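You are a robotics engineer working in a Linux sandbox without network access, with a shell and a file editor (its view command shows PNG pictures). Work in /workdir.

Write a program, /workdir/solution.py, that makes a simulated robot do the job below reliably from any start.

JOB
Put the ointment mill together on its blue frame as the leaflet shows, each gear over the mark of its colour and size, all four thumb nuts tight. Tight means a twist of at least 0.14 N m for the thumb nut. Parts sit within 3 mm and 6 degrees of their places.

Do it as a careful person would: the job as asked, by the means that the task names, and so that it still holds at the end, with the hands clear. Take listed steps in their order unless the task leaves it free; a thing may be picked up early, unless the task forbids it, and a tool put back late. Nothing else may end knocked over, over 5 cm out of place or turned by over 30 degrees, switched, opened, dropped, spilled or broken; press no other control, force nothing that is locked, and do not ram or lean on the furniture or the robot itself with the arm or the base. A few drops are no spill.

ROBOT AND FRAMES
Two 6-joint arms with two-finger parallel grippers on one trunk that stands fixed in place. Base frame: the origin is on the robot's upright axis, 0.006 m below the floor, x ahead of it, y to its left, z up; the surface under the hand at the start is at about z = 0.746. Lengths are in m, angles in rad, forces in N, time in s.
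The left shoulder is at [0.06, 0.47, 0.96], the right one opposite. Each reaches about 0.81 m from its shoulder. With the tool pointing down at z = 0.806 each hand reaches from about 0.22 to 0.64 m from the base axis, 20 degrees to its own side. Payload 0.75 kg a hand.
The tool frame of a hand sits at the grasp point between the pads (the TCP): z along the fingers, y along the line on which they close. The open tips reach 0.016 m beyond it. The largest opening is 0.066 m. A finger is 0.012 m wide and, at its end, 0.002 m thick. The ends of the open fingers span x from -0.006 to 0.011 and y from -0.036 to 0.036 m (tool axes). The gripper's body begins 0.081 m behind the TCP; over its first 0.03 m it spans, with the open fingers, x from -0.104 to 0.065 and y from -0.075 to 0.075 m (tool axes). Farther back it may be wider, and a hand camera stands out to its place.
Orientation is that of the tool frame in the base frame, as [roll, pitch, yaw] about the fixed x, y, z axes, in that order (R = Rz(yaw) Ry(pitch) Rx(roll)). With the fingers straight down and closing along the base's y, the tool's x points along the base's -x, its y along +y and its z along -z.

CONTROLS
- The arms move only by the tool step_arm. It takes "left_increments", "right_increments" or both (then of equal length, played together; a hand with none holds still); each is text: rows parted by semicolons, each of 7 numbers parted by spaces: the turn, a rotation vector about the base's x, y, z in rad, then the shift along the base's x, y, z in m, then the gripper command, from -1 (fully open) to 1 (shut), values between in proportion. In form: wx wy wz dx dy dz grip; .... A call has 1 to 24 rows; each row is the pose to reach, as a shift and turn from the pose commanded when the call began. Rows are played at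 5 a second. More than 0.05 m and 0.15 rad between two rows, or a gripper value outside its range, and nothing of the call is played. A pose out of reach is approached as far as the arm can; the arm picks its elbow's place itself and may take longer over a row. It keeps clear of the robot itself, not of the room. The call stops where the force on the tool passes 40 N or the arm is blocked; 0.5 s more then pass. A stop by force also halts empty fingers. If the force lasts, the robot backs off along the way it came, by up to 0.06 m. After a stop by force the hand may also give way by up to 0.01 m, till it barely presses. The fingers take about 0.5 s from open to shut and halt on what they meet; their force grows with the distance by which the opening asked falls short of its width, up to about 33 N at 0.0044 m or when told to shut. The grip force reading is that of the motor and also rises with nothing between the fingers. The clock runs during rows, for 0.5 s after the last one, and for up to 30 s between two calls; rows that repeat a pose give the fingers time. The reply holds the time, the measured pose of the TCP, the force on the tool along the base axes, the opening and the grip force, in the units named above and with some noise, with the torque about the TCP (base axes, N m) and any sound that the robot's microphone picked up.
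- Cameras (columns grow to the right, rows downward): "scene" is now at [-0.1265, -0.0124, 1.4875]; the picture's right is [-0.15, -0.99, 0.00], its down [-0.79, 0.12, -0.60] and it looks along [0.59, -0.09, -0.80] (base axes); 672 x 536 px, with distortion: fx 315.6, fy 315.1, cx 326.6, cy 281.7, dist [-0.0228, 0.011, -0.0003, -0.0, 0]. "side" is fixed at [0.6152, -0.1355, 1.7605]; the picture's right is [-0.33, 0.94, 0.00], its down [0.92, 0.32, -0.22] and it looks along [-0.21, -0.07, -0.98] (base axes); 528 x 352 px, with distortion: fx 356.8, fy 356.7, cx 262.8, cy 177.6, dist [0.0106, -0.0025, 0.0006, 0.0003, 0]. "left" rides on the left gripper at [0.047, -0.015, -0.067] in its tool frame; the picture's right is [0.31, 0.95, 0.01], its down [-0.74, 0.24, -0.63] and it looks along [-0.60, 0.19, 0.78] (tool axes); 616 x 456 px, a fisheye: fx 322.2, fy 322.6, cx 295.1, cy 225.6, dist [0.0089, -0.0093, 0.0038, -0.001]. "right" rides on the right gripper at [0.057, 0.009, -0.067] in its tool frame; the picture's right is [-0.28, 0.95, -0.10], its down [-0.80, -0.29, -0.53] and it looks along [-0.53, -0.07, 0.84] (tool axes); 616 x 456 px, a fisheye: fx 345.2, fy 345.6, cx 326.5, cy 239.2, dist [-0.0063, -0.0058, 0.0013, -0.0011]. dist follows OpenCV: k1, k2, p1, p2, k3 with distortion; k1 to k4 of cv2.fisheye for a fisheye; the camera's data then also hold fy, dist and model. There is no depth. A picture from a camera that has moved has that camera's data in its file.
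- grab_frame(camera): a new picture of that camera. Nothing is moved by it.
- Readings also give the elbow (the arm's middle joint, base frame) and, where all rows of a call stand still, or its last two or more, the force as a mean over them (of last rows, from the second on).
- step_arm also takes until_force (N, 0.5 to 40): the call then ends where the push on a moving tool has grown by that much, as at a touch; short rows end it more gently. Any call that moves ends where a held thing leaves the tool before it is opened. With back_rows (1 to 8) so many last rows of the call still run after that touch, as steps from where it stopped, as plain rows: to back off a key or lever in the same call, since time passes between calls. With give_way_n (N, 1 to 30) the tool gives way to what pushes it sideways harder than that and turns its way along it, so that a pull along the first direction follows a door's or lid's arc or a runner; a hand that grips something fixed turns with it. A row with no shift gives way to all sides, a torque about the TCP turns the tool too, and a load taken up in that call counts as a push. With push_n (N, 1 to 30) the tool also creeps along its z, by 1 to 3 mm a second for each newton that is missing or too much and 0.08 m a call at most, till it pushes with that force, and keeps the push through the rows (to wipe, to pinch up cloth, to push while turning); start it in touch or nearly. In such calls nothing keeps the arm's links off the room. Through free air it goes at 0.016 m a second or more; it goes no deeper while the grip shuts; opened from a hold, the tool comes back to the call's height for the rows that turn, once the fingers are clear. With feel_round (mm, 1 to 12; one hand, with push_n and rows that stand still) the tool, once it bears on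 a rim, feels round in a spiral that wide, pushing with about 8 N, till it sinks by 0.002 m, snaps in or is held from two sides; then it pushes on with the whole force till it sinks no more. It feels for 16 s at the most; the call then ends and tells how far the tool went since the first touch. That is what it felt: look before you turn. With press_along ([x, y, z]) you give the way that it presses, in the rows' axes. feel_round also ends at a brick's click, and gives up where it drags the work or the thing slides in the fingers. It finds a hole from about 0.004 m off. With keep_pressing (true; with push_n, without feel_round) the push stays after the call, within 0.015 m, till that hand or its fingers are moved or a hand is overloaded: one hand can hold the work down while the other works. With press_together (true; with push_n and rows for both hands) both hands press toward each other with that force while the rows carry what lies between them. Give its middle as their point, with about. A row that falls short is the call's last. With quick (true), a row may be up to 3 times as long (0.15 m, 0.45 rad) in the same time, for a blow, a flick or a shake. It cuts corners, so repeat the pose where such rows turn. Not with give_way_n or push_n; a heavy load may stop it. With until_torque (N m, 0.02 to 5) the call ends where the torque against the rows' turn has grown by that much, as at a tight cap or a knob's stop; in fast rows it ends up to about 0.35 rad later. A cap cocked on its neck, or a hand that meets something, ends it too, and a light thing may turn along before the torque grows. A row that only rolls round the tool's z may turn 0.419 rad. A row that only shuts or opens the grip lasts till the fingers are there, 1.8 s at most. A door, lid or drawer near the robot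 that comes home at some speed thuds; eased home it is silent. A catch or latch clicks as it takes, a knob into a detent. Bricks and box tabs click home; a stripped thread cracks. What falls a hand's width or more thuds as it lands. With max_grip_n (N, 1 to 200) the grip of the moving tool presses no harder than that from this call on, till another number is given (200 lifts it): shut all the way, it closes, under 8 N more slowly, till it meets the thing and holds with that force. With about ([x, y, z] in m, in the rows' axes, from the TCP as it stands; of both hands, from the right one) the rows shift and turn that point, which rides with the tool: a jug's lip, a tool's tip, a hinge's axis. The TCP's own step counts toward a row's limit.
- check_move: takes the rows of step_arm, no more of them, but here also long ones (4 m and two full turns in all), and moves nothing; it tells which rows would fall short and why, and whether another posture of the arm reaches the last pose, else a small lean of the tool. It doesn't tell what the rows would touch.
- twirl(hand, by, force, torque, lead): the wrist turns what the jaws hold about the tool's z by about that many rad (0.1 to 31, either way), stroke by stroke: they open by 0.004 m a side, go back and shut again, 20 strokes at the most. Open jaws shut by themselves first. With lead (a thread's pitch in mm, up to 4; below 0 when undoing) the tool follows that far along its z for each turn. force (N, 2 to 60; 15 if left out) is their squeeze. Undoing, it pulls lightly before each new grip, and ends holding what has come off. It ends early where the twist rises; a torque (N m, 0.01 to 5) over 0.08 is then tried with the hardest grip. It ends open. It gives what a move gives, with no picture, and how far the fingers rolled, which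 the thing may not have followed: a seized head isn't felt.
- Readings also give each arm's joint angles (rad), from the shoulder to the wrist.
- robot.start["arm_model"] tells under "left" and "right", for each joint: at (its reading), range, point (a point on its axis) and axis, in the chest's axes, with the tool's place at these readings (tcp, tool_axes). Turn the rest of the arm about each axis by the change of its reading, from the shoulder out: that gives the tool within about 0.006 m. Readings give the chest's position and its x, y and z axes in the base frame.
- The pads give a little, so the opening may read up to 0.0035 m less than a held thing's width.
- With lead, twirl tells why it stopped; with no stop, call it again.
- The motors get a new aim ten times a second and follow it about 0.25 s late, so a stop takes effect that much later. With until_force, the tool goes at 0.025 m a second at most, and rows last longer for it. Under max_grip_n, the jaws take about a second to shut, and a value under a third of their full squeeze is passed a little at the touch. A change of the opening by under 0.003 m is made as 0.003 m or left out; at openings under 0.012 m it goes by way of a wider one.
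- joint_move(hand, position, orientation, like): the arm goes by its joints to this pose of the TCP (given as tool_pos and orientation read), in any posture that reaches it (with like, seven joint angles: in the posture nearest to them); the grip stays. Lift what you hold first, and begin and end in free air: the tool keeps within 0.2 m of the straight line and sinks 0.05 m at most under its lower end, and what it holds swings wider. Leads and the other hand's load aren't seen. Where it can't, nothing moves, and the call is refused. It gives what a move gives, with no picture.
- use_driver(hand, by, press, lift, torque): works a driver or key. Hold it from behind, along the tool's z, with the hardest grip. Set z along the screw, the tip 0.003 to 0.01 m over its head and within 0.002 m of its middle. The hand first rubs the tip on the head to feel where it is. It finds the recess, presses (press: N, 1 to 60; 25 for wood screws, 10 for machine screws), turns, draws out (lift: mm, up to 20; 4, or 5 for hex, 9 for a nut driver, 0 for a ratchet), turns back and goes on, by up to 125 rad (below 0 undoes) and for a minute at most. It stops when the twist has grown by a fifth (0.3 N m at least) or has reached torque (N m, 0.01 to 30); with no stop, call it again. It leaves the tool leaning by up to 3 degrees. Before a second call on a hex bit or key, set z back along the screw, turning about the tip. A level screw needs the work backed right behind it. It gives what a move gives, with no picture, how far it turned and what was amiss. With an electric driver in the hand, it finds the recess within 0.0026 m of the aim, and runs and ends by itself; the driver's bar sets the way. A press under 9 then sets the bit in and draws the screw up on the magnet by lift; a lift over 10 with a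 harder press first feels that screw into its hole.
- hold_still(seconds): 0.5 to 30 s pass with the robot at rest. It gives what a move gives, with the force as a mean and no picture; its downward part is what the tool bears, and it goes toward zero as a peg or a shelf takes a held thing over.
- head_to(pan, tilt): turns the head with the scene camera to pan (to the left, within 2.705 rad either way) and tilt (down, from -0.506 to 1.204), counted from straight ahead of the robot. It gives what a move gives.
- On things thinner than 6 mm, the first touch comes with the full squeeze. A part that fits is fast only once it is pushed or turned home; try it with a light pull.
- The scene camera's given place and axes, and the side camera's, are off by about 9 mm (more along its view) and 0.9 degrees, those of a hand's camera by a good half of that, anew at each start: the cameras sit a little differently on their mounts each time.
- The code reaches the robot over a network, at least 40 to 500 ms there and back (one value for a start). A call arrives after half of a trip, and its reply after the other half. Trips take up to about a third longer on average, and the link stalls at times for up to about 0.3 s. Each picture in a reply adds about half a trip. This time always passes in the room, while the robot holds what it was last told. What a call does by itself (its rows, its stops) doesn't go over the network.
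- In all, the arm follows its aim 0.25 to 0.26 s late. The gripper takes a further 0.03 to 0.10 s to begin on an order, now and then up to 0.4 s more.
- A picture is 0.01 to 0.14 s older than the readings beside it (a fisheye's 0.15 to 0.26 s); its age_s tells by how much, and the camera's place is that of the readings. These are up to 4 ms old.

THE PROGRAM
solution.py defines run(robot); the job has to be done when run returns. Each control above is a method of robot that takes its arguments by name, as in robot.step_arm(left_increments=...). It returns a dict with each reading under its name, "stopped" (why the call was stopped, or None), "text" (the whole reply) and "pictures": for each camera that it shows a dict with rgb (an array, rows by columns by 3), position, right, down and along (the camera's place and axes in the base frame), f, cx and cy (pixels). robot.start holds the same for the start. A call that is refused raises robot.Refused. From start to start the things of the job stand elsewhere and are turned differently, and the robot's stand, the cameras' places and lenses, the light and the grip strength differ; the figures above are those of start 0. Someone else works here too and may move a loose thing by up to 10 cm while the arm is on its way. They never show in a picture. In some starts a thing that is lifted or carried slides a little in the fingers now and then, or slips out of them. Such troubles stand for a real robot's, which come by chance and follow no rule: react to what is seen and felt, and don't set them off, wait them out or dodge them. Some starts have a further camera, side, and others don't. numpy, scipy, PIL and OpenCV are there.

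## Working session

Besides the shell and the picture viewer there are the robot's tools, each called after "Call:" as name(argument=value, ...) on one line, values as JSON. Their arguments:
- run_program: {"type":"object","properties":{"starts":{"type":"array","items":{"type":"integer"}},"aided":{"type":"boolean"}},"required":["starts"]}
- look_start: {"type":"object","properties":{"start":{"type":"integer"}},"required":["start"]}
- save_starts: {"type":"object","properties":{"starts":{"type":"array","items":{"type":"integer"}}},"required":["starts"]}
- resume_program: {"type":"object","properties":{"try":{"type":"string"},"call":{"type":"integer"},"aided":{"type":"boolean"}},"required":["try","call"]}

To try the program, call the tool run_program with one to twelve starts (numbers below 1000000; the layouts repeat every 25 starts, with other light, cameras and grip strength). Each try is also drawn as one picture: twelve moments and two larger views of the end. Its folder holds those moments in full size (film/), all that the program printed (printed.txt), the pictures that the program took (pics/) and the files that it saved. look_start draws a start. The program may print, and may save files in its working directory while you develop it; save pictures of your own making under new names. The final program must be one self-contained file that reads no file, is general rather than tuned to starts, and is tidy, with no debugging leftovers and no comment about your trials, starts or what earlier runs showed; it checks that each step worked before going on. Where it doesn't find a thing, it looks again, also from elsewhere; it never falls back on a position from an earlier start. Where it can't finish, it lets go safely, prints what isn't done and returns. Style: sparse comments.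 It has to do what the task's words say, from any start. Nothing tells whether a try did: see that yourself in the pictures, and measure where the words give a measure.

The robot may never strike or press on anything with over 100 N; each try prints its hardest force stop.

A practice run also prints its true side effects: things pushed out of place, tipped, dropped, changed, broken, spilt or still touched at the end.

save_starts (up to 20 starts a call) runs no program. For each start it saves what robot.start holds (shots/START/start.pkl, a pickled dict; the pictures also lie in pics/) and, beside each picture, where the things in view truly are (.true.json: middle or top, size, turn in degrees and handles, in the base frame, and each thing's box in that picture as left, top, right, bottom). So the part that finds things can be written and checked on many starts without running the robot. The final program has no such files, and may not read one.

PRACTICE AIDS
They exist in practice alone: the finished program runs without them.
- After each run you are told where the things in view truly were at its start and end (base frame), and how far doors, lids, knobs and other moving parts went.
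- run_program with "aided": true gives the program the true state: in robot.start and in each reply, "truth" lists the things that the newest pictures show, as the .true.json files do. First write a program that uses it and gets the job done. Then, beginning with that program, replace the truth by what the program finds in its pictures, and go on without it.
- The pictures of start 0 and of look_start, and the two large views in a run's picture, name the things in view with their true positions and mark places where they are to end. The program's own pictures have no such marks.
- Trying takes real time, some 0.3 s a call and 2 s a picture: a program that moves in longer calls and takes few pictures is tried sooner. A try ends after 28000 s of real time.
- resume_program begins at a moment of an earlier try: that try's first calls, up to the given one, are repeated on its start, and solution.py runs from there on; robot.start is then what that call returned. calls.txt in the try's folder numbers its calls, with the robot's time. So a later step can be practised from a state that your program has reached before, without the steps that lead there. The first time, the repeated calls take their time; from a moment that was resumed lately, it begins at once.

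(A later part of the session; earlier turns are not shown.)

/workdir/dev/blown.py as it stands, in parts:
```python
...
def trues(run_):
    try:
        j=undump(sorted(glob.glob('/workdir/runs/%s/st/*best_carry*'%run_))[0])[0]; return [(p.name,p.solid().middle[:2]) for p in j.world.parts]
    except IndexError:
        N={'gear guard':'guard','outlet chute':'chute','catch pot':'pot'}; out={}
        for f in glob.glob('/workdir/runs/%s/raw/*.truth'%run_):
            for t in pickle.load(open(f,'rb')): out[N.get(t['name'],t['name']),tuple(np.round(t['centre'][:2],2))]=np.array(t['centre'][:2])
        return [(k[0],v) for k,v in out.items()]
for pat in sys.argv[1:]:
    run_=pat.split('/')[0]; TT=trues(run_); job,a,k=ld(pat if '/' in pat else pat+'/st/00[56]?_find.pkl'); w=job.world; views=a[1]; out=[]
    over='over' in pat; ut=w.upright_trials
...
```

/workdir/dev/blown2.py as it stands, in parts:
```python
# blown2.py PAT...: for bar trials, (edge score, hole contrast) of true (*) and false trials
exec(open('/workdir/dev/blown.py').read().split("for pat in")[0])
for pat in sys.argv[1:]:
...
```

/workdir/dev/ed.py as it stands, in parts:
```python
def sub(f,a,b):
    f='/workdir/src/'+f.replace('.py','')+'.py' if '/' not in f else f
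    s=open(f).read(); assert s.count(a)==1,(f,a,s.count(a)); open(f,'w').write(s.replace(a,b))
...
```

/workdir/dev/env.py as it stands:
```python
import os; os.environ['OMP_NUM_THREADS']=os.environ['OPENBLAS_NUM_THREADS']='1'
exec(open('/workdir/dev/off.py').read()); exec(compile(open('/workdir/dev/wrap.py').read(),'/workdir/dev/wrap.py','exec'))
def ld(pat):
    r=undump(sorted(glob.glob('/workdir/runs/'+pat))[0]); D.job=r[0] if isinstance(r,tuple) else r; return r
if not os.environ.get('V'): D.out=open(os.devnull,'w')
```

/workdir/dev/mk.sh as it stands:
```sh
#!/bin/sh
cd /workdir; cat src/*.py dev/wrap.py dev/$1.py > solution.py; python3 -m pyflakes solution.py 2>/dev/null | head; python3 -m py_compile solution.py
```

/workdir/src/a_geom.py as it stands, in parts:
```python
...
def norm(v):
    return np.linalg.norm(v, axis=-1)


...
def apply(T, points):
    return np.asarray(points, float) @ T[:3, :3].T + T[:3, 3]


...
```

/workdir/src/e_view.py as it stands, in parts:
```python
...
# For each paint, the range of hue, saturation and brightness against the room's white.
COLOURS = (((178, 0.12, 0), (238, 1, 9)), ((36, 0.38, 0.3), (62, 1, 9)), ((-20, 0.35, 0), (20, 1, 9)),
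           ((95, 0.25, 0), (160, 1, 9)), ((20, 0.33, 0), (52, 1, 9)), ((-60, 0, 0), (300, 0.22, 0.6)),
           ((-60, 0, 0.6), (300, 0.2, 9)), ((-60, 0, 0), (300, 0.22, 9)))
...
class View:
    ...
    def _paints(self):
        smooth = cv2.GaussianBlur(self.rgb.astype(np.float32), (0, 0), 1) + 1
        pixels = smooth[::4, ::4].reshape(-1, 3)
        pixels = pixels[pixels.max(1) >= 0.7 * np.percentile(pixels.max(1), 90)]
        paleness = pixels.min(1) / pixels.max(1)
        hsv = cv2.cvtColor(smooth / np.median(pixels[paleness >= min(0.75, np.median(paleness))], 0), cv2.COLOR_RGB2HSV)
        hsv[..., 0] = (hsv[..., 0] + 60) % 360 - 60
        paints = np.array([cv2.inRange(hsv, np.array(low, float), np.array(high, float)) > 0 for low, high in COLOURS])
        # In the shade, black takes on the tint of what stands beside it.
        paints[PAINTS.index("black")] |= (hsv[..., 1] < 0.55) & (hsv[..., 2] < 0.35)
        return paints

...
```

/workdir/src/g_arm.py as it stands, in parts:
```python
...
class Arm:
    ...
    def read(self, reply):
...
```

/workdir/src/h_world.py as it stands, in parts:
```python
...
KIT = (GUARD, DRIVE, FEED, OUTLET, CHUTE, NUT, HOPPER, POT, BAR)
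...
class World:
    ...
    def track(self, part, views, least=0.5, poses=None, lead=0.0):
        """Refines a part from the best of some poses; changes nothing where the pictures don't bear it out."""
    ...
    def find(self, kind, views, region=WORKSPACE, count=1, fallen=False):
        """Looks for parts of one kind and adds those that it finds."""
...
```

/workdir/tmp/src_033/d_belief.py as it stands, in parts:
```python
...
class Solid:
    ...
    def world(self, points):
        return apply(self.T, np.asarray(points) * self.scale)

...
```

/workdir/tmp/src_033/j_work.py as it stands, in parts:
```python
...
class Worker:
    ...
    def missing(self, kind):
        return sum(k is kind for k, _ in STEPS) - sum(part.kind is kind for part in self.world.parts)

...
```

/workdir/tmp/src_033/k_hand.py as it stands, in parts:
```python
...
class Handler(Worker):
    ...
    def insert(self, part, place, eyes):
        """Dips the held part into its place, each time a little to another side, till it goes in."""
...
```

Call:
run_program(starts=[264,7,1011,265])

```text
start 264: the program ran to its end; ended at 2228 s after 1300 calls; force stops 3, the hardest at 40 N; side effects: none; picture: runs/037_start264/film.png
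truly, at the start (base frame, m): mill frame middle [0.516, -0.033, 0.809], turned -108.0 degrees; drive roller middle [0.621, 0.218, 0.782], turned -86.0 degrees; feed roller middle [0.497, 0.217, 0.782], turned -86.0 degrees; outlet roller middle [0.56, 0.207, 0.784], turned -86.0 degrees; clamp bar middle [0.519, -0.182, 0.753], turned -96.0 degrees; gear guard middle [0.53, -0.301, 0.803], turned -93.0 degrees; clamp bar middle [0.548, -0.24, 0.753], turned -96.0 degrees; gear guard middle [0.501, -0.369, 0.803], turned 79.0 degrees; hopper middle [0.309, -0.268, 0.764], turned -69.0 degrees; outlet chute middle [0.358, -0.158, 0.779], turned -8.0 degrees; catch pot middle [0.326, 0.034, 0.759], turned -137.0 degrees; thumb nut middle [0.327, 0.244, 0.751], turned -134.0 degrees; thumb nut middle [0.428, 0.306, 0.751], turned 150.0 degrees; thumb nut middle [0.305, 0.176, 0.751], turned -156.0 degrees; thumb nut middle [0.362, 0.173, 0.751], turned 146.0 degrees; epidermis block middle [0.361, -0.383, 0.752], turned -150.0 degrees
truly, at the end (base frame, m): mill frame middle [0.32, -0.011, 0.809], turned -88.0 degrees; drive roller middle [0.351, -0.011, 0.828], turned -88.0 degrees; feed roller middle [0.387, -0.003, 0.828], turned -88.0 degrees; outlet roller middle [0.314, -0.02, 0.83], turned -88.0 degrees; clamp bar middle [0.353, -0.071, 0.864], turned -88.0 degrees; gear guard middle [0.353, -0.097, 0.815], turned -88.0 degrees; clamp bar middle [0.35, 0.052, 0.864], turned -88.0 degrees; gear guard middle [0.349, 0.076, 0.815], turned 92.0 degrees; hopper middle [0.37, -0.009, 0.869], turned -89.0 degrees; outlet chute middle [0.272, -0.012, 0.791], turned -88.0 degrees; catch pot middle [0.234, -0.013, 0.771], turned 75.0 degrees; thumb nut middle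 [0.281, 0.049, 0.874], turned -151.0 degrees; thumb nut middle [0.421, -0.07, 0.874], turned -69.0 degrees; thumb nut middle [0.284, -0.074, 0.874], turned -177.0 degrees; thumb nut middle [0.418, 0.053, 0.874], turned 157.0 degrees; fat block middle [0.359, -0.505, 0.759], turned -87.0 degrees
The mill is together and its four thumb nuts are tight.
calls 1300 wall 3006 cpu 203 MB 532

start 7: the program ran to its end; ended at 1818 s after 1174 calls; force stops 0; side effects: none; picture: runs/037_start7/film.png
truly, at the start (base frame, m): mill frame middle [0.518, -0.072, 0.813], turned -94.0 degrees; drive roller middle [0.652, 0.138, 0.787], turned -81.0 degrees; feed roller middle [0.533, 0.125, 0.786], turned -81.0 degrees; outlet roller middle [0.594, 0.121, 0.789], turned -81.0 degrees; clamp bar middle [0.587, -0.205, 0.759], turned -87.0 degrees; gear guard middle [0.555, -0.356, 0.807], turned -96.0 degrees; clamp bar middle [0.589, -0.313, 0.759], turned -94.0 degrees; gear guard middle [0.602, -0.405, 0.807], turned 97.0 degrees; hopper middle [0.331, -0.366, 0.769], turned -92.0 degrees; outlet chute middle [0.386, -0.229, 0.784], turned 4.0 degrees; catch pot middle [0.362, -0.027, 0.764], turned -141.0 degrees; thumb nut middle [0.363, 0.179, 0.756], turned -154.0 degrees; thumb nut middle [0.388, 0.265, 0.756], turned 154.0 degrees; thumb nut middle [0.404, 0.169, 0.756], turned -171.0 degrees; thumb nut middle [0.473, 0.086, 0.756], turned 172.0 degrees; roller cradle middle [0.593, 0.128, 0.762], turned -81.0 degrees
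truly, at the end (base frame, m): mill frame middle [0.31, -0.091, 0.813], turned -90.0 degrees; drive roller middle [0.34, -0.092, 0.831], turned -89.0 degrees; feed roller middle [0.376, -0.084, 0.831], turned -90.0 degrees; outlet roller middle [0.305, -0.1, 0.833], turned -90.0 degrees; clamp bar middle [0.34, -0.15, 0.866], turned -90.0 degrees; gear guard middle [0.341, -0.175, 0.818], turned -90.0 degrees; clamp bar middle [0.339, -0.031, 0.866], turned -90.0 degrees; gear guard middle [0.339, -0.008, 0.818], turned 90.0 degrees; hopper middle [0.357, -0.09, 0.871], turned -90.0 degrees; outlet chute middle [0.263, -0.092, 0.795], turned -90.0 degrees; catch pot middle [0.226, -0.093, 0.775], turned 69.0 degrees; thumb nut middle [0.273, -0.032, 0.876], turned 47.0 degrees; thumb nut middle [0.274, -0.151, 0.876], turned 153.0 degrees; thumb nut middle [0.406, -0.031, 0.876], turned -5.0 degrees; thumb nut middle [0.407, -0.151, 0.876], turned 97.0 degrees; epidermis block middle [0.414, -0.435, 0.757], turned -49.0 degrees
The mill is together and its four thumb nuts are tight.
calls 1174 wall 2404 cpu 208 MB 554

start 1011: the program ran to its end; ended at 1921 s after 1220 calls; force stops 0; side effects: none; picture: runs/037_start1011/film.png
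truly, at the start (base frame, m): mill frame middle [0.498, -0.108, 0.796], turned -94.0 degrees; drive roller middle [0.669, 0.134, 0.77], turned -98.0 degrees; feed roller middle [0.548, 0.157, 0.769], turned -98.0 degrees; outlet roller middle [0.607, 0.135, 0.772], turned -98.0 degrees; clamp bar middle [0.589, -0.254, 0.741], turned -102.0 degrees; gear guard middle [0.585, -0.373, 0.79], turned -87.0 degrees; clamp bar middle [0.565, -0.305, 0.741], turned -108.0 degrees; gear guard middle [0.54, -0.424, 0.79], turned 80.0 degrees; hopper middle [0.393, -0.373, 0.751], turned -81.0 degrees; outlet chute middle [0.383, -0.248, 0.766], turned -4.0 degrees; catch pot middle [0.379, 0.048, 0.746], turned -95.0 degrees; thumb nut middle [0.335, 0.128, 0.738], turned -165.0 degrees; thumb nut middle [0.396, 0.214, 0.738], turned 160.0 degrees; thumb nut middle [0.422, 0.171, 0.738], turned -169.0 degrees; thumb nut middle [0.449, 0.102, 0.738], turned 162.0 degrees
truly, at the end (base frame, m): mill frame middle [0.31, -0.101, 0.796], turned -91.0 degrees; drive roller middle [0.34, -0.102, 0.815], turned -91.0 degrees; feed roller middle [0.378, -0.095, 0.815], turned -91.0 degrees; outlet roller middle [0.304, -0.108, 0.817], turned -91.0 degrees; clamp bar middle [0.34, -0.162, 0.851], turned -91.0 degrees; gear guard middle [0.34, -0.187, 0.802], turned -91.0 degrees; clamp bar middle [0.342, -0.04, 0.851], turned -91.0 degrees; gear guard middle [0.342, -0.016, 0.802], turned 89.0 degrees; hopper middle [0.359, -0.101, 0.856], turned -91.0 degrees; outlet chute middle [0.262, -0.101, 0.778], turned -91.0 degrees; catch pot middle [0.224, -0.101, 0.758], turned 133.0 degrees; thumb nut middle [0.408, -0.164, 0.861], turned -74.0 degrees; thumb nut middle [0.272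, -0.162, 0.861], turned 108.0 degrees; thumb nut middle [0.274, -0.039, 0.861], turned -44.0 degrees; thumb nut middle [0.41, -0.041, 0.861], turned -40.0 degrees; epidermis block middle [0.416, -0.494, 0.74], turned -95.0 degrees
The mill is together and its four thumb nuts are tight.
calls 1220 wall 2563 cpu 212 MB 529

start 265: the program ran to its end; ended at 1926 s after 1220 calls; force stops 0; side effects: none; picture: runs/037_start265/film.png
truly, at the start (base frame, m): mill frame middle [0.533, -0.119, 0.806], turned -88.0 degrees; drive roller middle [0.617, 0.134, 0.779], turned -83.0 degrees; feed roller middle [0.496, 0.126, 0.779], turned -83.0 degrees; outlet roller middle [0.558, 0.119, 0.781], turned -83.0 degrees; clamp bar middle [0.557, -0.246, 0.751], turned -91.0 degrees; gear guard middle [0.53, -0.378, 0.8], turned -71.0 degrees; clamp bar middle [0.586, -0.295, 0.751], turned -89.0 degrees; gear guard middle [0.629, -0.436, 0.8], turned 84.0 degrees; hopper middle [0.378, -0.344, 0.761], turned -41.0 degrees; outlet chute middle [0.284, -0.132, 0.776], turned -31.0 degrees; catch pot middle [0.358, 0.087, 0.756], turned -119.0 degrees; thumb nut middle [0.275, 0.095, 0.748], turned -155.0 degrees; thumb nut middle [0.328, 0.224, 0.748], turned -179.0 degrees; thumb nut middle [0.26, 0.051, 0.748], turned 172.0 degrees; thumb nut middle [0.427, 0.151, 0.748], turned -134.0 degrees; roller cradle middle [0.557, 0.127, 0.754], turned -83.0 degrees
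truly, at the end (base frame, m): mill frame middle [0.306, -0.095, 0.806], turned -90.0 degrees; drive roller middle [0.336, -0.096, 0.825], turned -90.0 degrees; feed roller middle [0.372, -0.088, 0.824], turned -90.0 degrees; outlet roller middle [0.3, -0.102, 0.826], turned -90.0 degrees; clamp bar middle [0.336, -0.033, 0.86], turned -90.0 degrees; gear guard middle [0.336, -0.009, 0.811], turned 90.0 degrees; clamp bar middle [0.336, -0.155, 0.86], turned -90.0 degrees; gear guard middle [0.337, -0.179, 0.811], turned -90.0 degrees; hopper middle [0.354, -0.093, 0.865], turned 90.0 degrees; outlet chute middle [0.258, -0.094, 0.788], turned -90.0 degrees; catch pot middle [0.221, -0.095, 0.768], turned 110.0 degrees; thumb nut middle [0.404, -0.155, 0.87], turned -27.0 degrees; thumb nut middle [0.269, -0.034, 0.87], turned -54.0 degrees; thumb nut middle [0.404, -0.034, 0.87], turned -12.0 degrees; thumb nut middle [0.269, -0.155, 0.87], turned 152.0 degrees; epidermis block middle [0.39, -0.494, 0.749], turned -144.0 degrees
The mill is together and its four thumb nuts are tight.
calls 1220 wall 2600 cpu 281 MB 510
```

```bash
cd /workdir; cat dev/tr.sh; for s in 264 7 1011 265; do echo == $s; dev/tr.sh 037_start$s | cut -c1-200 | head -30; done; cat dev/chk.py
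```

```text
#!/bin/sh
# tr.sh RUNPREFIX : troubles and stops
for d in /workdir/runs/$1*; do echo "== $(basename $d)"; grep -E "TROUBLE|!!|Traceback|regain" $d/log.txt | grep -v "joint_move" | sed 's/  */ /g; s/; the commanded pose is now the measured one//' | cut -c1-${2:-130} | head -${3:-14}; done
== 264
== 037_start264
 120 246 !! step_arm stopped in row 7 (left hand): the force on the tool passed its limit at 40 N (the readings are from after the
 124 256 !! step_arm stopped in row 5 (left hand): the force on the tool passed its limit at 40 N (the readings are from after the
 127 262 !! step_arm stopped in row 6 (left hand): the force on the tool passed its limit at 40 N (the readings are from after the
 549 947 TROUBLE settle the right hand can't get to its place
== 7
== 037_start7
== 1011
== 037_start1011
 323 551 TROUBLE sight the pot is not where it was
 324 554 regain pot
== 265
== 037_start265
 386 605 TROUBLE sight the chute is not where it was
 386 605 regain chute
 449 722 TROUBLE sight the guard lies another way round
 500 795 TROUBLE sight the guard lies another way round
 504 804 TROUBLE sight the guard is not where it was
 504 804 regain guard
 636 1016 !! step_arm stopped in row 9 (right hand): the held thing left the tool
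 636 1016 TROUBLE travel the clamp bar is not where it was
 638 1020 regain clamp bar
# lines: start | frame x y z yaw ; kind x y z yaw ; ...   (mm)
import sys,numpy as np
np.set_printoptions(precision=1,suppress=True,linewidth=200)
R={}
for l in open(sys.argv[1]):
    n,rest=l.split('|'); P=[p.split() for p in rest.split(';')]; F=np.array(P[0][1:],float)
    P=[(p[0],np.array(p[1:],float)) for p in P[1:]]
    N=np.array([p[:2] for k,p in P if k=='n']); s=np.linalg.norm(N-N.mean(0),axis=1).mean()/np.hypot(62,69)
    a=np.radians(F[3]); M=np.array([[np.cos(a),np.sin(a),0],[-np.sin(a),np.cos(a),0],[0,0,1]]); R[n]={}
    for k,p in P:
        q=M@(p[:3]-F[:3])/s; key=k+('+-'[int(q[0]<0)] if k in 'bgn' else '')+('rf'[int(q[1]<30)] if k=='n' else '')
        R[n][key]=np.r_[q,((p[3]-F[3]+90)%(180 if k=='h' else 360)-90) if len(p)>3 else 0,s]
med={k:np.median([r[k] for r in R.values()],0) for k in next(iter(R.values()))}
for k,v in med.items(): print(k,v[:4],end='; ')
print()
for n,r in R.items():
    d={k:np.linalg.norm(r[k][:3]-med[k][:3])*r[k][4] for k in med}; k=max(d,key=d.get)
    print(n,len(r),'parts; worst',k,'%.1f mm'%d[k],'worst turn %.0f'%max(abs(r[k][3]-med[k][3]) for k in med),'nut heights',np.array([(r[k][2]-med[k][2]) for k in med if k[0]=='n']))
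```

```bash
cd /workdir && awk '$1>=108 && $1<=140' runs/037_start264/log.txt | sed 's/  */ /g' | cut -c1-190 | head -50; echo; awk '$1>=535 && $1<=560' runs/037_start264/log.txt | sed 's/  */ /g' | cut -c1-190 | head -30; echo;  awk '$1>=440 && $1<=530' runs/037_start265/log.txt | sed 's/  */ /g' | grep -v settle| cut -c1-170 | head -60
```

```text
 108 229 =track frame 0.76 ['0.77/577', 'p0.97'] moved [-0.2 0.9 0.3 0. -0. 0.1] 
 109 231 =settle True 1 [ 0.5 1.3 1.4 -0.8 1. 0.1] b [ 0 -21 -8 3 -4 2] q3 1.31
 111 233 =track frame 0.77 ['0.78/532', 'p1.00'] moved [-0.2 0. -0.1 -0. -0. 0.1] 
 113 236 =settle True 2 [ 0.4 0.4 -0.5 -0. -0. -0.1] b [ 1 -21 -6 2 -2 3] q3 1.35
 114 238 =settle False 1 [ 0.5 0.8 0.5 -0.4 0.3 -0. ] b [ 0 -21 -6 3 0 2] q3 1.34
 118 243 =settle False 4 [ 0.1 -1.1 -0.8 -1.3 0.9 -0.4] b [ 0 -21 -6 2 2 1] q3 1.34
 118 243 =settle True 0 [ 0.1 -1.1 -0.8 -1.3 0.9 -0.4] b [ 0 -21 -6 2 2 1] q3 1.34
 119 244 =set_grip right 0.00 4.00
 120 246 !! step_arm stopped in row 7 (left hand): the force on the tool passed its limit at 40 N (the readings are from after the stop); the commanded pose is now the measured one
 124 256 !! step_arm stopped in row 5 (left hand): the force on the tool passed its limit at 40 N (the readings are from after the stop); the commanded pose is now the measured one
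 127 262 !! step_arm stopped in row 6 (left hand): the force on the tool passed its limit at 40 N (the readings are from after the stop); the commanded pose is now the measured one
 137 283 =set_grip left 31.71 31.10
 139 286 =set_grip right 31.71 31.70

 535 926 =settle False 4 [-0.6 -4.8 -3.8 -1.1 0. 0. ] b [ -2 -27 0 -4 -12 8] q3 0.15
 542 937 =settle False 7 [ 4.8 6.7 -3.2 -2.4 0.3 -0.4] b [ -2 -21 -28 -6 11 -6] q3 0.22
 545 938 =follow_mill True ['0.71/1218'] [ 0.1 0.1 0.7 -0.1 -0.1 0.3] [-0.2 -0.3 0. -0. 0. 0. ] 
 545 938 =track guard 0.82 ['0.84/267'] moved [-1.1 -0.4 0.9 -0.2 0.4 -0.1] 
 549 947 TROUBLE settle the right hand can't get to its place
 549 947 recover the right hand can't get to its place
 549 947 let_go left
 549 947 let_go right
 549 947 =best_carry guard None
 549 947 =best_carry guard <right c0.8 lean32 drop0>
 549 947 =ferry guard <right c0.8 lean32 drop0>
 549 947 set_down guard [ 220. -368. 743.4]@0
 553 968 =travel right [ 225.9 -356. 878.3]@91 [-1.3 0.5 3.2 0.1 0.3 0.2]
 555 970 =track guard 0.80 ['0.87/72'] moved [ 0.2 1.5 -1.3 0.8 -0. 0.1] 
 556 972 =settle True 1 [-0.9 -0.5 0.3 -0.3 0.4 0.1] b [ -1 -11 -7 -2 3 -1] q3 2.16

 442 708 =follow_mill True ['0.74/1458'] [ 0. -0.1 0.4 -0. -0. -0.1] [-0.2 0. 0.2 -0. 0. -0.1] 
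 442 708 =track chute 0.70 ['0.71/325'] moved [ 0.3 0.2 0.3 -0.1 -0.2 0.1] 
 442 708 misfit chute 0.20 [-0.2 0.3 0.4 0.2 -0.1 0.1]
 442 708 install guard (-87,31,12,180)
 442 708 search_table guard
 442 708 misfit guard 153.85 [-366.9 -194.4 -11.9 -0. -0. -161.1]
 442 708 =best_carry guard <right c0.1 lean0 drop0>
 442 708 =best_carry guard <right c0.1 lean8 drop0>
 442 708 pick guard <right c0.1 lean8 drop0>
 442 708 reach_for guard <right c0.1 lean8 drop0>
 444 718 =travel right [ 628.6 -426.4 909.1]@-6 [-6.6 -2. 4.6 0. 1.2 0.3]
 446 719 =track guard 0.49 ['0.69/135', 'p0.49', '0.61/130', 'p0.47'] moved [ 2.1 -0.4 -0.8 -0.1 0.1 -0.3] 
 449 722 =track guard 0.55 ['0.63/138', 'p0.43', '0.58/128', 'p0.65'] moved [ -0. 0.1 -0.2 0. 0. -179.8] 
 449 722 TROUBLE sight the guard lies another way round
 449 722 recover the guard lies another way round
 449 722 let_go left
 449 722 let_go right
 450 725 install guard (-87,31,12,180)
 450 725 search_table guard
 450 725 misfit guard 153.85 [-366.8 -194.7 -11.9 -0. -0. -161. ]
 450 725 =best_carry guard <right c0.2 lean8 drop0>
 450 725 =best_carry guard <right c1.6 lean8 drop0>
 450 725 pick guard <right c0.2 lean8 drop0>
 450 725 reach_for guard <right c0.2 lean8 drop0>
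 451 727 =travel right [ 536.3 -378.5 908.1]@19 [-1.4 -0.9 -8.1 -0.4 2. -0. ]
 453 728 =track guard 0.84 ['0.88/114', 'p0.84', '0.72/112', 'p0.92'] moved [ 0.3 0.5 0.1 0. -0. -0.3] 
 456 731 =track guard 0.78 ['0.83/94', 'p0.78', '0.68/87', 'p0.92'] moved [ 0.3 0. 0.2 0. -0. 0. ] 
 462 738 =set_grip right 0.00 5.30
 465 741 =track guard 0.77 ['0.84/68'] moved [ 0.1 -0.3 -0.5 -0.2 -0.1 -0.1] 
 465 741 fit_in guard (-87,31,12,180)
 466 746 =travel left [ 330. 450. 1060.]@0 [-1.5 -0.8 -4.8 0.4 1.5 0.1]
 468 757 =travel right [328.5 9.7 896.9]@176 [-3.6 -5.5 8.4 -0.7 0.5 0. ]
 468 757 =vantage left [401.4 151.9 910.3]@-167
 469 761 =travel left [401.4 151.9 910.3]@-167 [-6.2 2.8 4. 1.2 1.2 -0.2]
 472 762 =follow_mill True ['0.76/1191'] [ 1. 0.6 0.1 -0.1 -0.2 0.3] [1. 0.6 0.1 0. 0. 0.3] 
 472 762 =track guard 0.83 ['0.85/235'] moved [ 0.4 0.3 1. 0.2 0. -0.2] 
 472 762 insert guard . (right,left)
 477 767 =follow_mill True ['0.74/990'] [-0.1 -0.3 0.3 -0.1 0. -0.1] [ 0.1 0. 0.1 -0. 0. 0. ] 
 477 767 =track guard 0.82 ['0.84/247'] moved [-0.1 0.2 0.3 0.2 0.1 -0. ] 
 488 781 =sink 6 [-0.1 2.4 0.2 -0.5 0.6 0.1]
 491 782 =follow_mill True ['0.76/866'] [ 0.2 0.2 -0.3 -0. -0. -0. ] [ 0.1 0.3 -0.1 -0. 0. 0. ] 
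 491 782 =track guard 0.84 ['0.86/248'] moved [ 0.7 -1.6 0.1 -0.8 -0.4 -0.2] 
 491 782 misfit guard 0.37 [ 0.2 -0.4 0.7 0.2 1.4 -0.2]
 491 782 release guard frame [334.2 -7.1 753.3]@90
 493 786 =set_grip right 24.43 24.20
 497 789 =follow_mill True ['0.76/1126'] [-0.1 -0.1 0. 0. 0. -0.1] [-0. -0.1 0. -0. 0. -0. ] 
 497 789 =track guard 0.81 ['0.82/286'] moved [ 0.2 -0.5 0.4 -0.3 0.2 -0.1] 
 497 789 misfit guard 0.24 [-0.4 -0.2 0.4 0.2 0.3 -0.1]
 497 789 install guard (87,31,12,0)
 497 789 search_table guard
 497 789 misfit guard 144.51 [257.1 293.2 -11.9 0. 0. -6.4]
 497 789 =best_carry guard <right c0.7 lean24 drop0>
 497 789 pick guard <right c0.7 lean24 drop0>
 497 789 reach_for guard <right c0.7 lean24 drop0>
 498 794 =travel right [ 619.1 -436.5 907.3]@174 [-2.9 -0.4 -3.4 -0. 1.7 -0.3]
 500 795 =track guard 0.67 ['0.44/146', 'p0.87', '0.70/146', 'p0.89'] moved [ -0.4 -0.4 0.2 0.1 0.1 180. ] 
 500 795 TROUBLE sight the guard lies another way round
 500 795 recover the guard lies another way round
 500 795 let_go left
 500 795 let_go right
```

```bash
cd /workdir && awk '$1>=501 && $1<=545' runs/037_start265/log.txt | sed 's/  */ /g' | grep -E "track|find|TROUB|pick|travel"| cut -c1-150 | head -40; ls runs/037_start265/pics | grep -E "^(44[4-9]|50[0-9]|53)" | grep png; cat dev/mont.py | head -20
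```

```text
 502 803 =travel right [ 623.9 -426.2 910.1]@-6 [-2.4 -1.8 1.5 -0.1 1.6 -0.1]
 504 804 =track guard 0.00 ['0.56/112', 'p0.48', '0.49/116', 'p0.38'] moved [ 0. -0. 0. -0. -0. 0.] 
 504 804 TROUBLE sight the guard is not where it was
 505 807 =travel right [ 543.3 -494.4 993. ]@30 [ -2.3 0.6 -10.2 0.2 2.3 0. ]
 508 813 =travel right [ 619.9 -476.4 1010.5]@-97 [-8.6 -2.4 4.5 -0. 1.1 -0.4]
 512 822 =travel right [ 464.2 -376.7 951.7]@67 [-1.5 -1.6 -1.8 -0.5 1.7 -0.5]
 514 823 =track guard 0.80 ['0.81/712', 'p0.90', '0.55/659', 'p0.74'] moved [ 0. 0.2 -0.2 0. 0. -1.4] 
 514 823 =track guard 0.00 ['0.24/638', 'p0.66', '0.28/507', 'p0.49'] moved [ 0. 0. -0. 0. 0. -0.] 
 514 823 =track guard 0.00 ['0.32/677', 'p0.38', '0.27/627', 'p0.41'] moved [-0. -0. -0. -0. 0. -0.] 
 514 823 =track guard 0.00 ['0.29/569', 'p0.35', '0.27/636', 'p0.23'] moved [ 0. 0. 0. -0. -0. -0.] 
 514 823 =track guard 0.00 ['0.19/616', 'p0.42', '0.15/446', 'p0.29'] moved [ 0. 0. -0. 0. -0. -0.] 
 514 823 =track guard 0.80 ['0.81/712', 'p0.90', '0.55/659', 'p0.74'] moved [ 0. 0.2 -0.2 0. 0. -1.4] 
 514 823 =track guard 0.80 ['0.81/711', 'p0.90', '0.50/646', 'p0.89'] moved [ -0.9 -19.7 -2.7 -11.8 1.2 -0.3] 
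 514 823 =track guard 0.80 ['0.81/711', 'p0.90', '0.54/659', 'p0.74'] moved [ 1.3 21.4 -2.6 12.1 -1.3 -0.3] 
 514 823 =track guard 0.80 ['0.49/647', 'p0.89', '0.81/711', 'p0.90'] moved [ -1.1 -21.4 -3.4 -1.6 -18.8 176.3] 
 514 823 =track guard 0.34 ['0.34/574', 'p0.83', '0.40/496', 'p0.66'] moved [ 1.8 -0.6 -2.7 8.4 81.2 -158.8] 
 514 823 =track guard 0.80 ['0.81/710', 'p0.90', '0.55/659', 'p0.74'] moved [ -4.9 5.3 -12.1 0.2 -0. -1.4] 
 514 823 =track guard 0.80 ['0.45/650', 'p0.88', '0.81/711', 'p0.90'] moved [-21.1 -16.4 -3.5 -1.7 -18.8 176.3] 
 514 823 =track guard 0.37 ['0.39/493', 'p0.65', '0.34/594', 'p0.78'] moved [ 4. -2.5 -1.7 -1.6 0.4 -1.5] 
 514 823 =track guard 0.41 ['0.41/647', 'p0.84', '0.41/529', 'p0.75'] moved [-4.5 -2.4 -1.2 -0.7 0.3 -2.7] 
 514 823 =track guard 0.00 ['0.36/565', 'p0.73', '0.37/470', 'p0.63'] moved [ 0. -0. -0. 0. -0. -0.] 
 514 823 =track guard 0.80 ['0.81/711', 'p0.90', '0.55/659', 'p0.74'] moved [ -5.9 0.3 -2.6 -11.8 1.2 -0.3] 
 514 823 =track guard 0.33 ['0.33/760', 'p0.65', '0.41/559', 'p0.65'] moved [ -1.8 7.4 4.4 8.1 80.9 160. ] 
 514 823 =track guard 0.43 ['0.41/554', 'p0.68', '0.44/645', 'p0.84'] moved [ 16.7 -3.9 -0.9 -3.7 -36.3 176.1] 
 514 823 =track guard 0.00 ['0.31/605', 'p0.75', '0.36/507', 'p0.59'] moved [ 0. -0. -0. 0. -0. -0.] 
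 514 823 =track guard 0.46 ['0.46/711', 'p0.74', '0.37/620', 'p0.35'] moved [ 8.9 -1.7 -2.7 -11.8 1.5 -0.2] 
 514 823 =track guard 0.00 ['0.37/514', 'p0.57', '0.34/580', 'p0.72'] moved [-0. -0. -0. 0. 0. -0.] 
 514 823 =track guard 0.00 ['0.29/531', 'p0.58', '0.24/744', 'p0.66'] moved [ 0. 0. -0. -0. 0. -0.] 
 514 823 =track guard 0.32 ['0.39/577', 'p0.65', '0.32/761', 'p0.65'] moved [-0.8 9.8 3.7 2.9 -0.2 3. ] 
 514 823 =track guard 0.36 ['0.36/760', 'p0.65', '0.35/570', 'p0.49'] moved [ 2.4 4.9 0.8 -9.4 1.9 -0.4] 
 514 823 =track guard 0.00 ['0.31/845', 'p0.65', '0.33/602', 'p0.57'] moved [-0. -0. -0. -0. 0. -0.] 
 514 823 =track guard 0.00 ['0.33/844', 'p0.68', '0.35/603', 'p0.62'] moved [-0. -0. -0. 0. 0. -0.] 
 514 823 =track guard 0.32 ['0.33/667', 'p0.76', '0.30/651', 'p0.58'] moved [-1.1 12. -2. 1.7 15.3 -1.9] 
 514 823 =track guard 0.00 ['0.38/689', 'p0.76', '0.38/650', 'p0.60'] moved [ 0. 0. -0. -0. -0. 0.] 
 514 823 =track guard 0.00 ['0.30/827', 'p0.64', '0.30/561', 'p0.46'] moved [ 0. 0. -0. 0. 0. -0.] 
 514 823 =track guard 0.80 ['0.81/711', 'p0.90', '0.54/659', 'p0.74'] moved [-0.1 0. -0. 0. 0. -0. ] 
 514 823 =track guard 0.47 ['0.47/711', 'p0.78', '0.30/664', 'p0.66'] moved [ 3. -0.4 -0. 0. 0.1 0.2] 
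 514 823 =track guard 0.44 ['0.44/645', 'p0.85', '0.42/576', 'p0.70'] moved [ 6.1 -0.7 0.8 -0.1 -0. 0.1] 
 514 823 =track guard 0.40 ['0.41/646', 'p0.84', '0.40/575', 'p0.66'] moved [-0. -0.7 0.1 -0. 0.1 -0.1] 
 514 823 =track guard 0.36 ['0.39/489', 'p0.66', '0.36/571', 'p0.78'] moved [ 0.4 -1.8 2.2 8.6 80.1 -160.8] 
445_right.png
501_right.png
536_right.png
537_left.png
import sys,pickle,glob,cv2,numpy as np
def load(f):
    if f.endswith('.pkl'): return pickle.load(open(f,'rb'))['rgb'][:,:,::-1].copy()
    return cv2.imread(f)
def mont(ims,out,cols=2,scale=1.0,rot=False,labels=None):
    L=[]
    for i,im in enumerate(ims):
        lab=labels[i] if labels else (im.split('/')[-1] if isinstance(im,str) else str(i))
        if isinstance(im,str): im=load(im)
        if rot: im=im[::-1,::-1]
        im=cv2.resize(im,None,fx=scale,fy=scale,interpolation=cv2.INTER_CUBIC if scale>=1 else cv2.INTER_AREA)
        cv2.putText(im,lab,(3,14),0,0.5,(0,255,255),1); L.append(im)
    h=max(i.shape[0] for i in L);w=max(i.shape[1] for i in L);rows=-(-len(L)//cols)
    W=np.zeros((rows*h,cols*w,3),np.uint8)
    for i,im in enumerate(L): W[(i//cols)*h:(i//cols)*h+im.shape[0],(i%cols)*w:(i%cols)*w+im.shape[1]]=im
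    cv2.imwrite(out,W)
if __name__=='__main__':
    a=sys.argv; mont(a[4:],'/workdir/tmp/m.png',int(a[1]),float(a[2]),a[3]=='r')
```

```bash
cd /workdir && ls runs/037_start265/ov | grep -E "^0(44[4-9]|50[0-9]|5[12])" | head -20; python3 dev/mont.py 3 0.8 n runs/037_start265/pics/445_right.png $(ls runs/037_start265/ov/0446* runs/037_start265/ov/0504* | head -2)
```

```text
0446_right.jpg
0449_right.jpg
0500_right.jpg
0504_right.jpg
0507_right.jpg
0510_right.jpg
0514_right.jpg
0518_right.jpg
0521_right.jpg
0528_right.jpg
```

View /workdir/tmp/m.png

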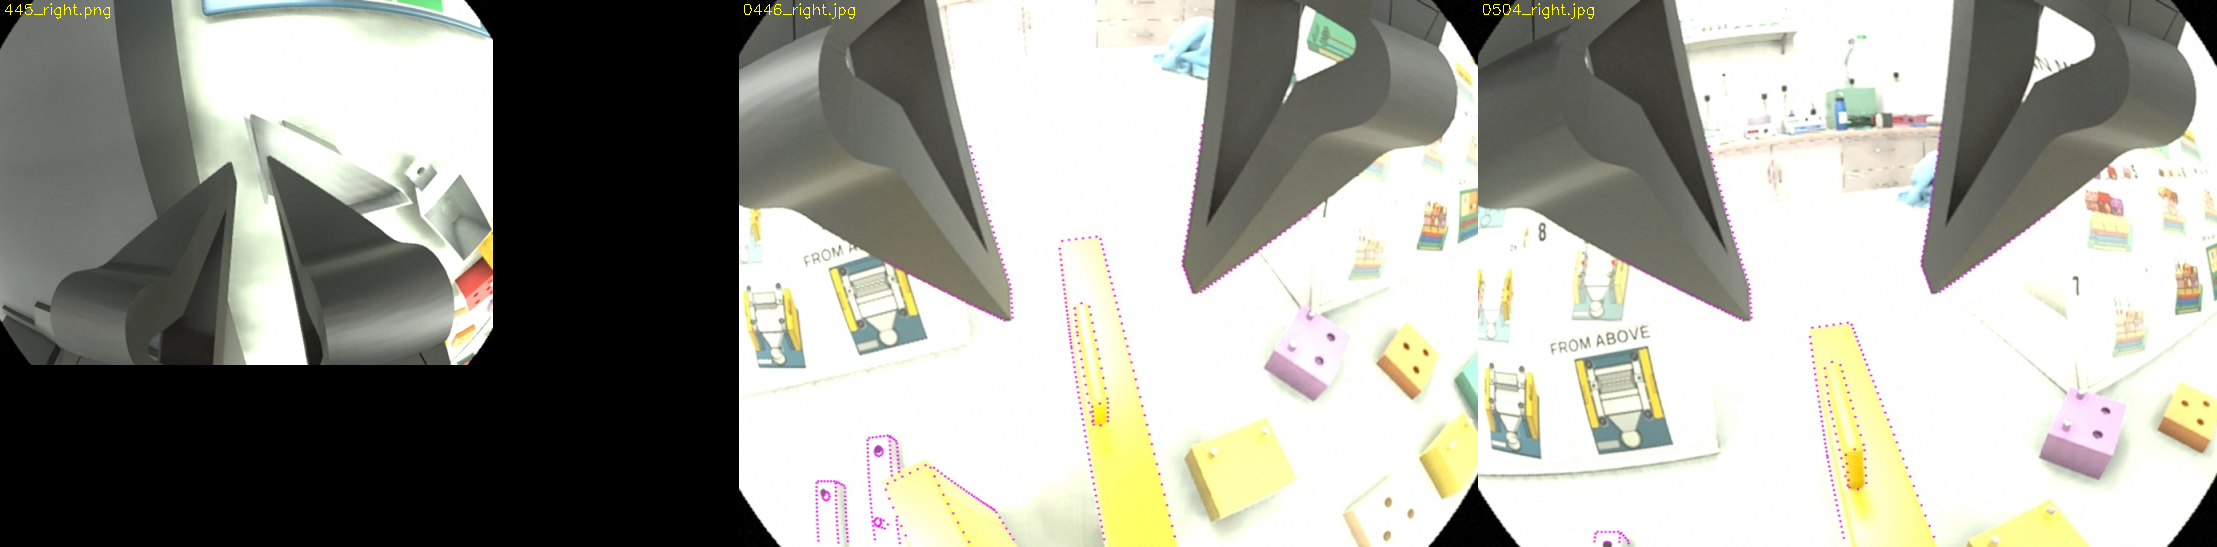

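```bash
cd /workdir && cp -r src tmp/src_037 && ls runs/037_start265/st | head -20; cat > dev/blown3.py <<'E'
# blown3.py RUN...: redo the whole survey's search from an empty table
exec(open('/workdir/dev/blown.py').read().split("for pat in")[0])
for pat in sys.argv[1:]:
    TT=trues(pat); job,a,k=ld(pat+'/st/00[56]?_find.pkl'); w=job.world; views=a[1]; out=[]; w.parts=[]
    ut=w.upright_trials
    def f(kind,*b):
        r=ut(kind,*b); mid=lambda T: apply(T,kind.shape.middle*w.size)[:2]; P=[p for n,p in TT if n==kind.name]
        out.append('%s %s f%d'%(kind.name.split()[0][:3],'/'.join('%d'%(100*max([0]+[s for s,T in r if norm(mid(T)-p)<0.013])) for p in P),100*max([0]+[s for s,T in r if all(norm(mid(T)-p)>0.03 for p in P)])))
        return r
    w.upright_trials=f
    for kd in KIT: w.find(kd,views,count=job.missing(kd))
    print(pat[9:],len(w.parts),'|'.join(out),'glare',' '.join('%d'%(100*v.glare.mean()) for v in views[:5]),flush=True)
E
grep -n "def undump" -A22 dev/wrap.py dev/off.py | cut -c1-170 | head -50; time python3 dev/blown3.py 037_start{264,7,1011,265} 031_start234
```

```text
0007_track.pkl
0058_best_carry.pkl
0058_calibrate.pkl
0058_ferry.pkl
0058_find.pkl
0058_frame_track.pkl
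0058_track.pkl
0061_track.pkl
0064_track.pkl
0072_track.pkl
0075_track.pkl
0089_best_carry.pkl
0089_track.pkl
0092_track.pkl
0095_track.pkl
0107_best_carry.pkl
0107_ferry.pkl
0107_frame_track.pkl
0110_track.pkl
0113_track.pkl
dev/wrap.py:17:def undump(f, robot=None):
dev/wrap.py-18-    N = _names(); N['robot'] = robot
dev/wrap.py-19-    class U(pickle.Unpickler):
dev/wrap.py-20-        def persistent_load(s, k): return N[k]
dev/wrap.py-21-    return U(open(f, 'rb')).load()
dev/wrap.py-22-_vi = View.__init__
dev/wrap.py-23-def _vinit(s, picture, camera, blockers=()):
dev/wrap.py-24-    _vi(s, picture, camera, blockers); s.meta = {k: v for k, v in picture.items() if k != 'rgb'}
dev/wrap.py-25-    if D.live: D.pending.append(s)
dev/wrap.py-26-def _vset(s, d):
dev/wrap.py-27-    _vi(s, dict(d['meta'], rgb=cv2.imread(d['meta']['file'])[:, :, ::-1]), Node(None, d['T'])); s.__dict__.update(d)
dev/wrap.py-28-def _vcopy(s):
dev/wrap.py-29-    v = object.__new__(View); v.__dict__.update(s.__dict__); return v
dev/wrap.py-30-View.__init__ = _vinit; View.__setstate__ = _vset; View.__copy__ = _vcopy
dev/wrap.py-31-View.__getstate__ = lambda s: {k: getattr(s, k) for k in ('meta', 'camera', 'blockers', 'T')}
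dev/wrap.py-32-def L(*a):
dev/wrap.py-33-    line_ = '%4d %5.0f ' % (D.n, D.t) + ' ' * D.depth + ' '.join(('%.2f' % x if isinstance(x, float) else str(x)) for x in a)
dev/wrap.py-34-    if D.out: D.out.write(line_ + '\n'); D.out.flush()
dev/wrap.py-35-    else: print(line_)
dev/wrap.py-36-class Proxy:
dev/wrap.py-37-    def __init__(s, r): s.r = r; s.start = r.start; s.Refused = r.Refused
dev/wrap.py-38-    def __getattr__(s, name):
dev/wrap.py-39-        def f(**kw):
264 14 gua 74/58 f41|dri 60 f0|fee 59 f0|out 60 f0|chu 79 f33|thu 87/87/87/85 f46|hop 64 f45|pot 65 f55|cla 70/68 f36 glare 0 0 0 33 40
7 13 gua 82/68 f39|dri 51 f0|fee 65 f34|out 63 f50|chu 82 f0|thu 90/89/83/82 f45|hop 67 f30|pot 74 f0|cla 101/87 f53 glare 13 14 17 14 5
1011 14 gua 83/78 f41|dri 57 f0|fee 61 f0|out 62 f0|chu 83 f36|thu 89/88/86/85 f42|hop 65 f37|pot 67 f35|cla 102/99 f50 glare 0 0 0 12 11
265 14 gua 71/65 f45|dri 63 f0|fee 65 f0|out 65 f0|chu 84 f35|thu 85/84/83/83 f51|hop 66 f39|pot 71 f46|cla 81/81 f56 glare 0 0 0 43 53
234 14 gua 83/72 f41|dri 61 f0|fee 63 f0|out 65 f0|chu 87 f35|thu 91/88/86/85 f49|hop 68 f36|pot 69 f42|cla 102/100 f49 glare 0 1 1 0 0
real	5m37.830s
user	5m32.923s
sys	0m4.752s
```

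```bash
cd /workdir && python3 - <<'E'
import sys; sys.path.insert(0,'dev')
from ed import sub
sub('src/e_view.py','''        paints = np.array([cv2.inRange(hsv, np.array(low, float), np.array(high, float)) > 0 for low, high in COLOURS])
''','''        # Where a channel is overexposed, a colour looks paler than it is.
        richer = np.where(smooth.max(2, keepdims=True) > 250, hsv * np.float32([1, 2.5, 1]), hsv).clip(max=(360, 1, 9))
        paints = np.array([cv2.inRange(hsv, *limits) | cv2.inRange(richer, *limits) for limits in np.array(COLOURS)]) > 0
''')
sub('src/e_view.py','(62, 1, 9)','(66, 1, 9)')
E
(python3 dev/blown3.py 037_start{264,7,265} > tmp/a.txt 2>&1 &) ; python3 - <<'E'
import glob,cv2,numpy as np,re
R={}
for d in sorted(glob.glob('/workdir/runs/0[23]*')):
    n=int(d.split('start')[1])
    for c in ('left','right'):
        if (n,c) in R: continue
        F=[f for f in sorted(glob.glob(d+'/pics/0[1-7]?_%s.png'%c))][:8]
        if len(F)>=6: R[n,c]=np.mean([(cv2.imread(f).min(2)>246).mean() for f in F])
print(len(R)//2,' '.join('%d%s:%.2f'%(k[0],k[1][0],v) for k,v in sorted(R.items(),key=lambda e:-e[1])[:20]))
E
sleep 200; cat tmp/a.txt
```

```text
90 265r:0.47 264r:0.37 7r:0.15 1011r:0.14 7l:0.05 234l:0.03 1l:0.02 15r:0.02 248r:0.02 249r:0.01 237r:0.01 210r:0.01 208l:0.01 265l:0.01 253r:0.01 203r:0.01 257r:0.01 215r:0.01 240l:0.01 22r:0.01
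264 14 gua 74/58 f41|dri 60 f0|fee 59 f0|out 60 f0|chu 79 f33|thu 87/87/87/85 f46|hop 64 f45|pot 65 f55|cla 70/68 f36 glare 0 0 0 33 40
7 13 gua 82/72 f32|dri 51 f0|fee 65 f34|out 63 f50|chu 82 f0|thu 90/89/83/82 f45|hop 67 f30|pot 74 f0|cla 101/87 f53 glare 13 14 17 14 5
265 14 gua 71/66 f41|dri 63 f0|fee 65 f0|out 65 f0|chu 84 f35|thu 85/84/83/83 f51|hop 66 f39|pot 71 f46|cla 81/81 f56 glare 0 0 0 43 53
```

```bash
cd /workdir && ls runs/037_start265/st | grep -E "^0(44[4-9]|50[0-5]|38)" ; V=1 python3 - <<'E' 2>&1 | cut -c1-200
exec(open('/workdir/dev/env.py').read())
for n in ('0446','0449','0500','0504','0386'):
    job,a,k=ld('037_start265/st/%s_track.pkl'%n); job.world.track(*a,**k)
E
awk '$1>=380 && $1<=400' runs/037_start265/log.txt | sed 's/  */ /g' | grep -E "find|TROUB|pick|travel"| cut -c1-150 | head; grep -E "=track" runs/037_start26[45]/log.txt | sed 's/  */ /g' | awk '{c[$1 $2]++; l[$1 $2]=$0} END{for(k in c) if(c[k]==1) print l[k]}' | sed 's/runs.037_start//; s/.log.txt//' | awk '{s=$6; if($6=="bar"||$6=="nut"||$6=="roller") s=$7; if(s<0.6) print}' | sort -n | cut -c1-120 | head -40
```

```text
0381_best_carry.pkl
0381_follow_mill.pkl
0381_track.pkl
0386_track.pkl
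0446_track.pkl
0449_track.pkl
0500_best_carry.pkl
0500_track.pkl
0504_track.pkl
   0     0 =track guard 0.66 ['0.69/135', 'p0.83', '0.61/130', 'p0.76'] moved [ 2.1 -0.4 -0.8 -0.1  0.1 -0.3] 
   0     0 =track guard 0.60 ['0.63/138', 'p0.69', '0.58/128', 'p1.00'] moved [ 0.1  0.1 -0.2  0.   0.   0.1] 
   0     0 =track guard 0.67 ['0.44/146', 'p0.92', '0.70/146', 'p1.00'] moved [ -0.4  -0.4   0.2   0.1   0.1 180. ] 
   0     0 =track guard 0.53 ['0.56/112', 'p0.92', '0.49/116', 'p1.00'] moved [ 0.3  0.2 -0.5 -0.   0.1 -0.2] 
   0     0 =track chute 0.00 ['0.40/138', 'p1.00'] moved [ 0.  0.  0.  0. -0. -0.] 
 381 591 pick chute <right c0.5 lean11 drop0>
 383 601 =travel left [ 330. 450. 1060.]@0 [ 2.8 -0.7 -0.7 0.1 0.9 -0.3]
 384 604 =travel right [ 217.4 -272.3 861. ]@95 [ 0.2 -1.8 4.7 -0.4 -0. -0.3]
 386 605 TROUBLE sight the chute is not where it was
 387 608 =travel right [ 238.9 -319.6 1011.5]@60 [-2.7 -0.2 -5. -0.9 1.3 0.3]
 390 614 =travel right [ 256.4 -392.7 990.9]@-17 [-1.7 0.2 1.5 -0.2 0.8 0.2]
 394 622 =travel right [ 124.6 -316.7 982.6]@122 [ 0.3 -0.7 1.5 -0.3 0.1 0. ]
 396 623 =find chute [ 246.1 -286.4 741.5]@-30
 396 623 slow find 23.30
 396 623 pick chute <right c0.5 lean11 drop0>
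264: 211 414 =track feed roller 0.59 ['0.62/133'] moved [ 0. -0.4 -0.8 -0.1 -0.7 0.3] 
264: 720 1228 =track clamp bar 0.59 ['0.62/124', 'p1.00', '0.62/123', 'p1.00'] moved [-0.4 -0.5 0.6 0.1 -0.1 -0.1] 
264: 731 1242 =track clamp bar 0.59 ['0.62/120'] moved [ 1.1 -0.1 -0.8 -0.1 0.2 0.1] 
264:1164 1976 =track thumb nut 0.59 ['0.64/60'] moved [ 0.1 -0.1 0.2 -0.4 -0.1 -0. ] 
264:1170 1992 =track thumb nut 0.56 ['0.59/125'] moved [ 0.2 -0.2 -0.3 -0.3 -0.2 0. ] 
265: 386 605 =track chute 0.00 ['0.40/138', 'p1.00'] moved [ 0. 0. 0. 0. -0. -0.] 
265: 446 719 =track guard 0.49 ['0.69/135', 'p0.49', '0.61/130', 'p0.47'] moved [ 2.1 -0.4 -0.8 -0.1 0.1 -0.3] 
265: 449 722 =track guard 0.55 ['0.63/138', 'p0.43', '0.58/128', 'p0.65'] moved [ -0. 0.1 -0.2 0. 0. -179.8] 
265: 504 804 =track guard 0.00 ['0.56/112', 'p0.48', '0.49/116', 'p0.38'] moved [ 0. -0. 0. -0. -0. 0.] 
265: 64 138 =track thumb nut 0.59 ['0.64/64', 'p1.00', '0.36/82', 'p1.00'] moved [-0.4 0.3 0.3 -0. -0. 0. ] 
265: 75 151 =track thumb nut 0.56 ['0.61/58'] moved [ 0.1 -0.1 -0.3 0.4 0.3 0. ] 
265:1066 1679 =track thumb nut 0.58 ['0.63/61'] moved [-0.2 0.1 0.5 -0.6 -0.8 -0. ] 
```

```bash
cd /workdir && cp -r src tmp/src_038
dev/mk.sh s1; df -h /workdir | tail -1
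```

```text
/dev/vda        252G   24G   59G  29% /
```

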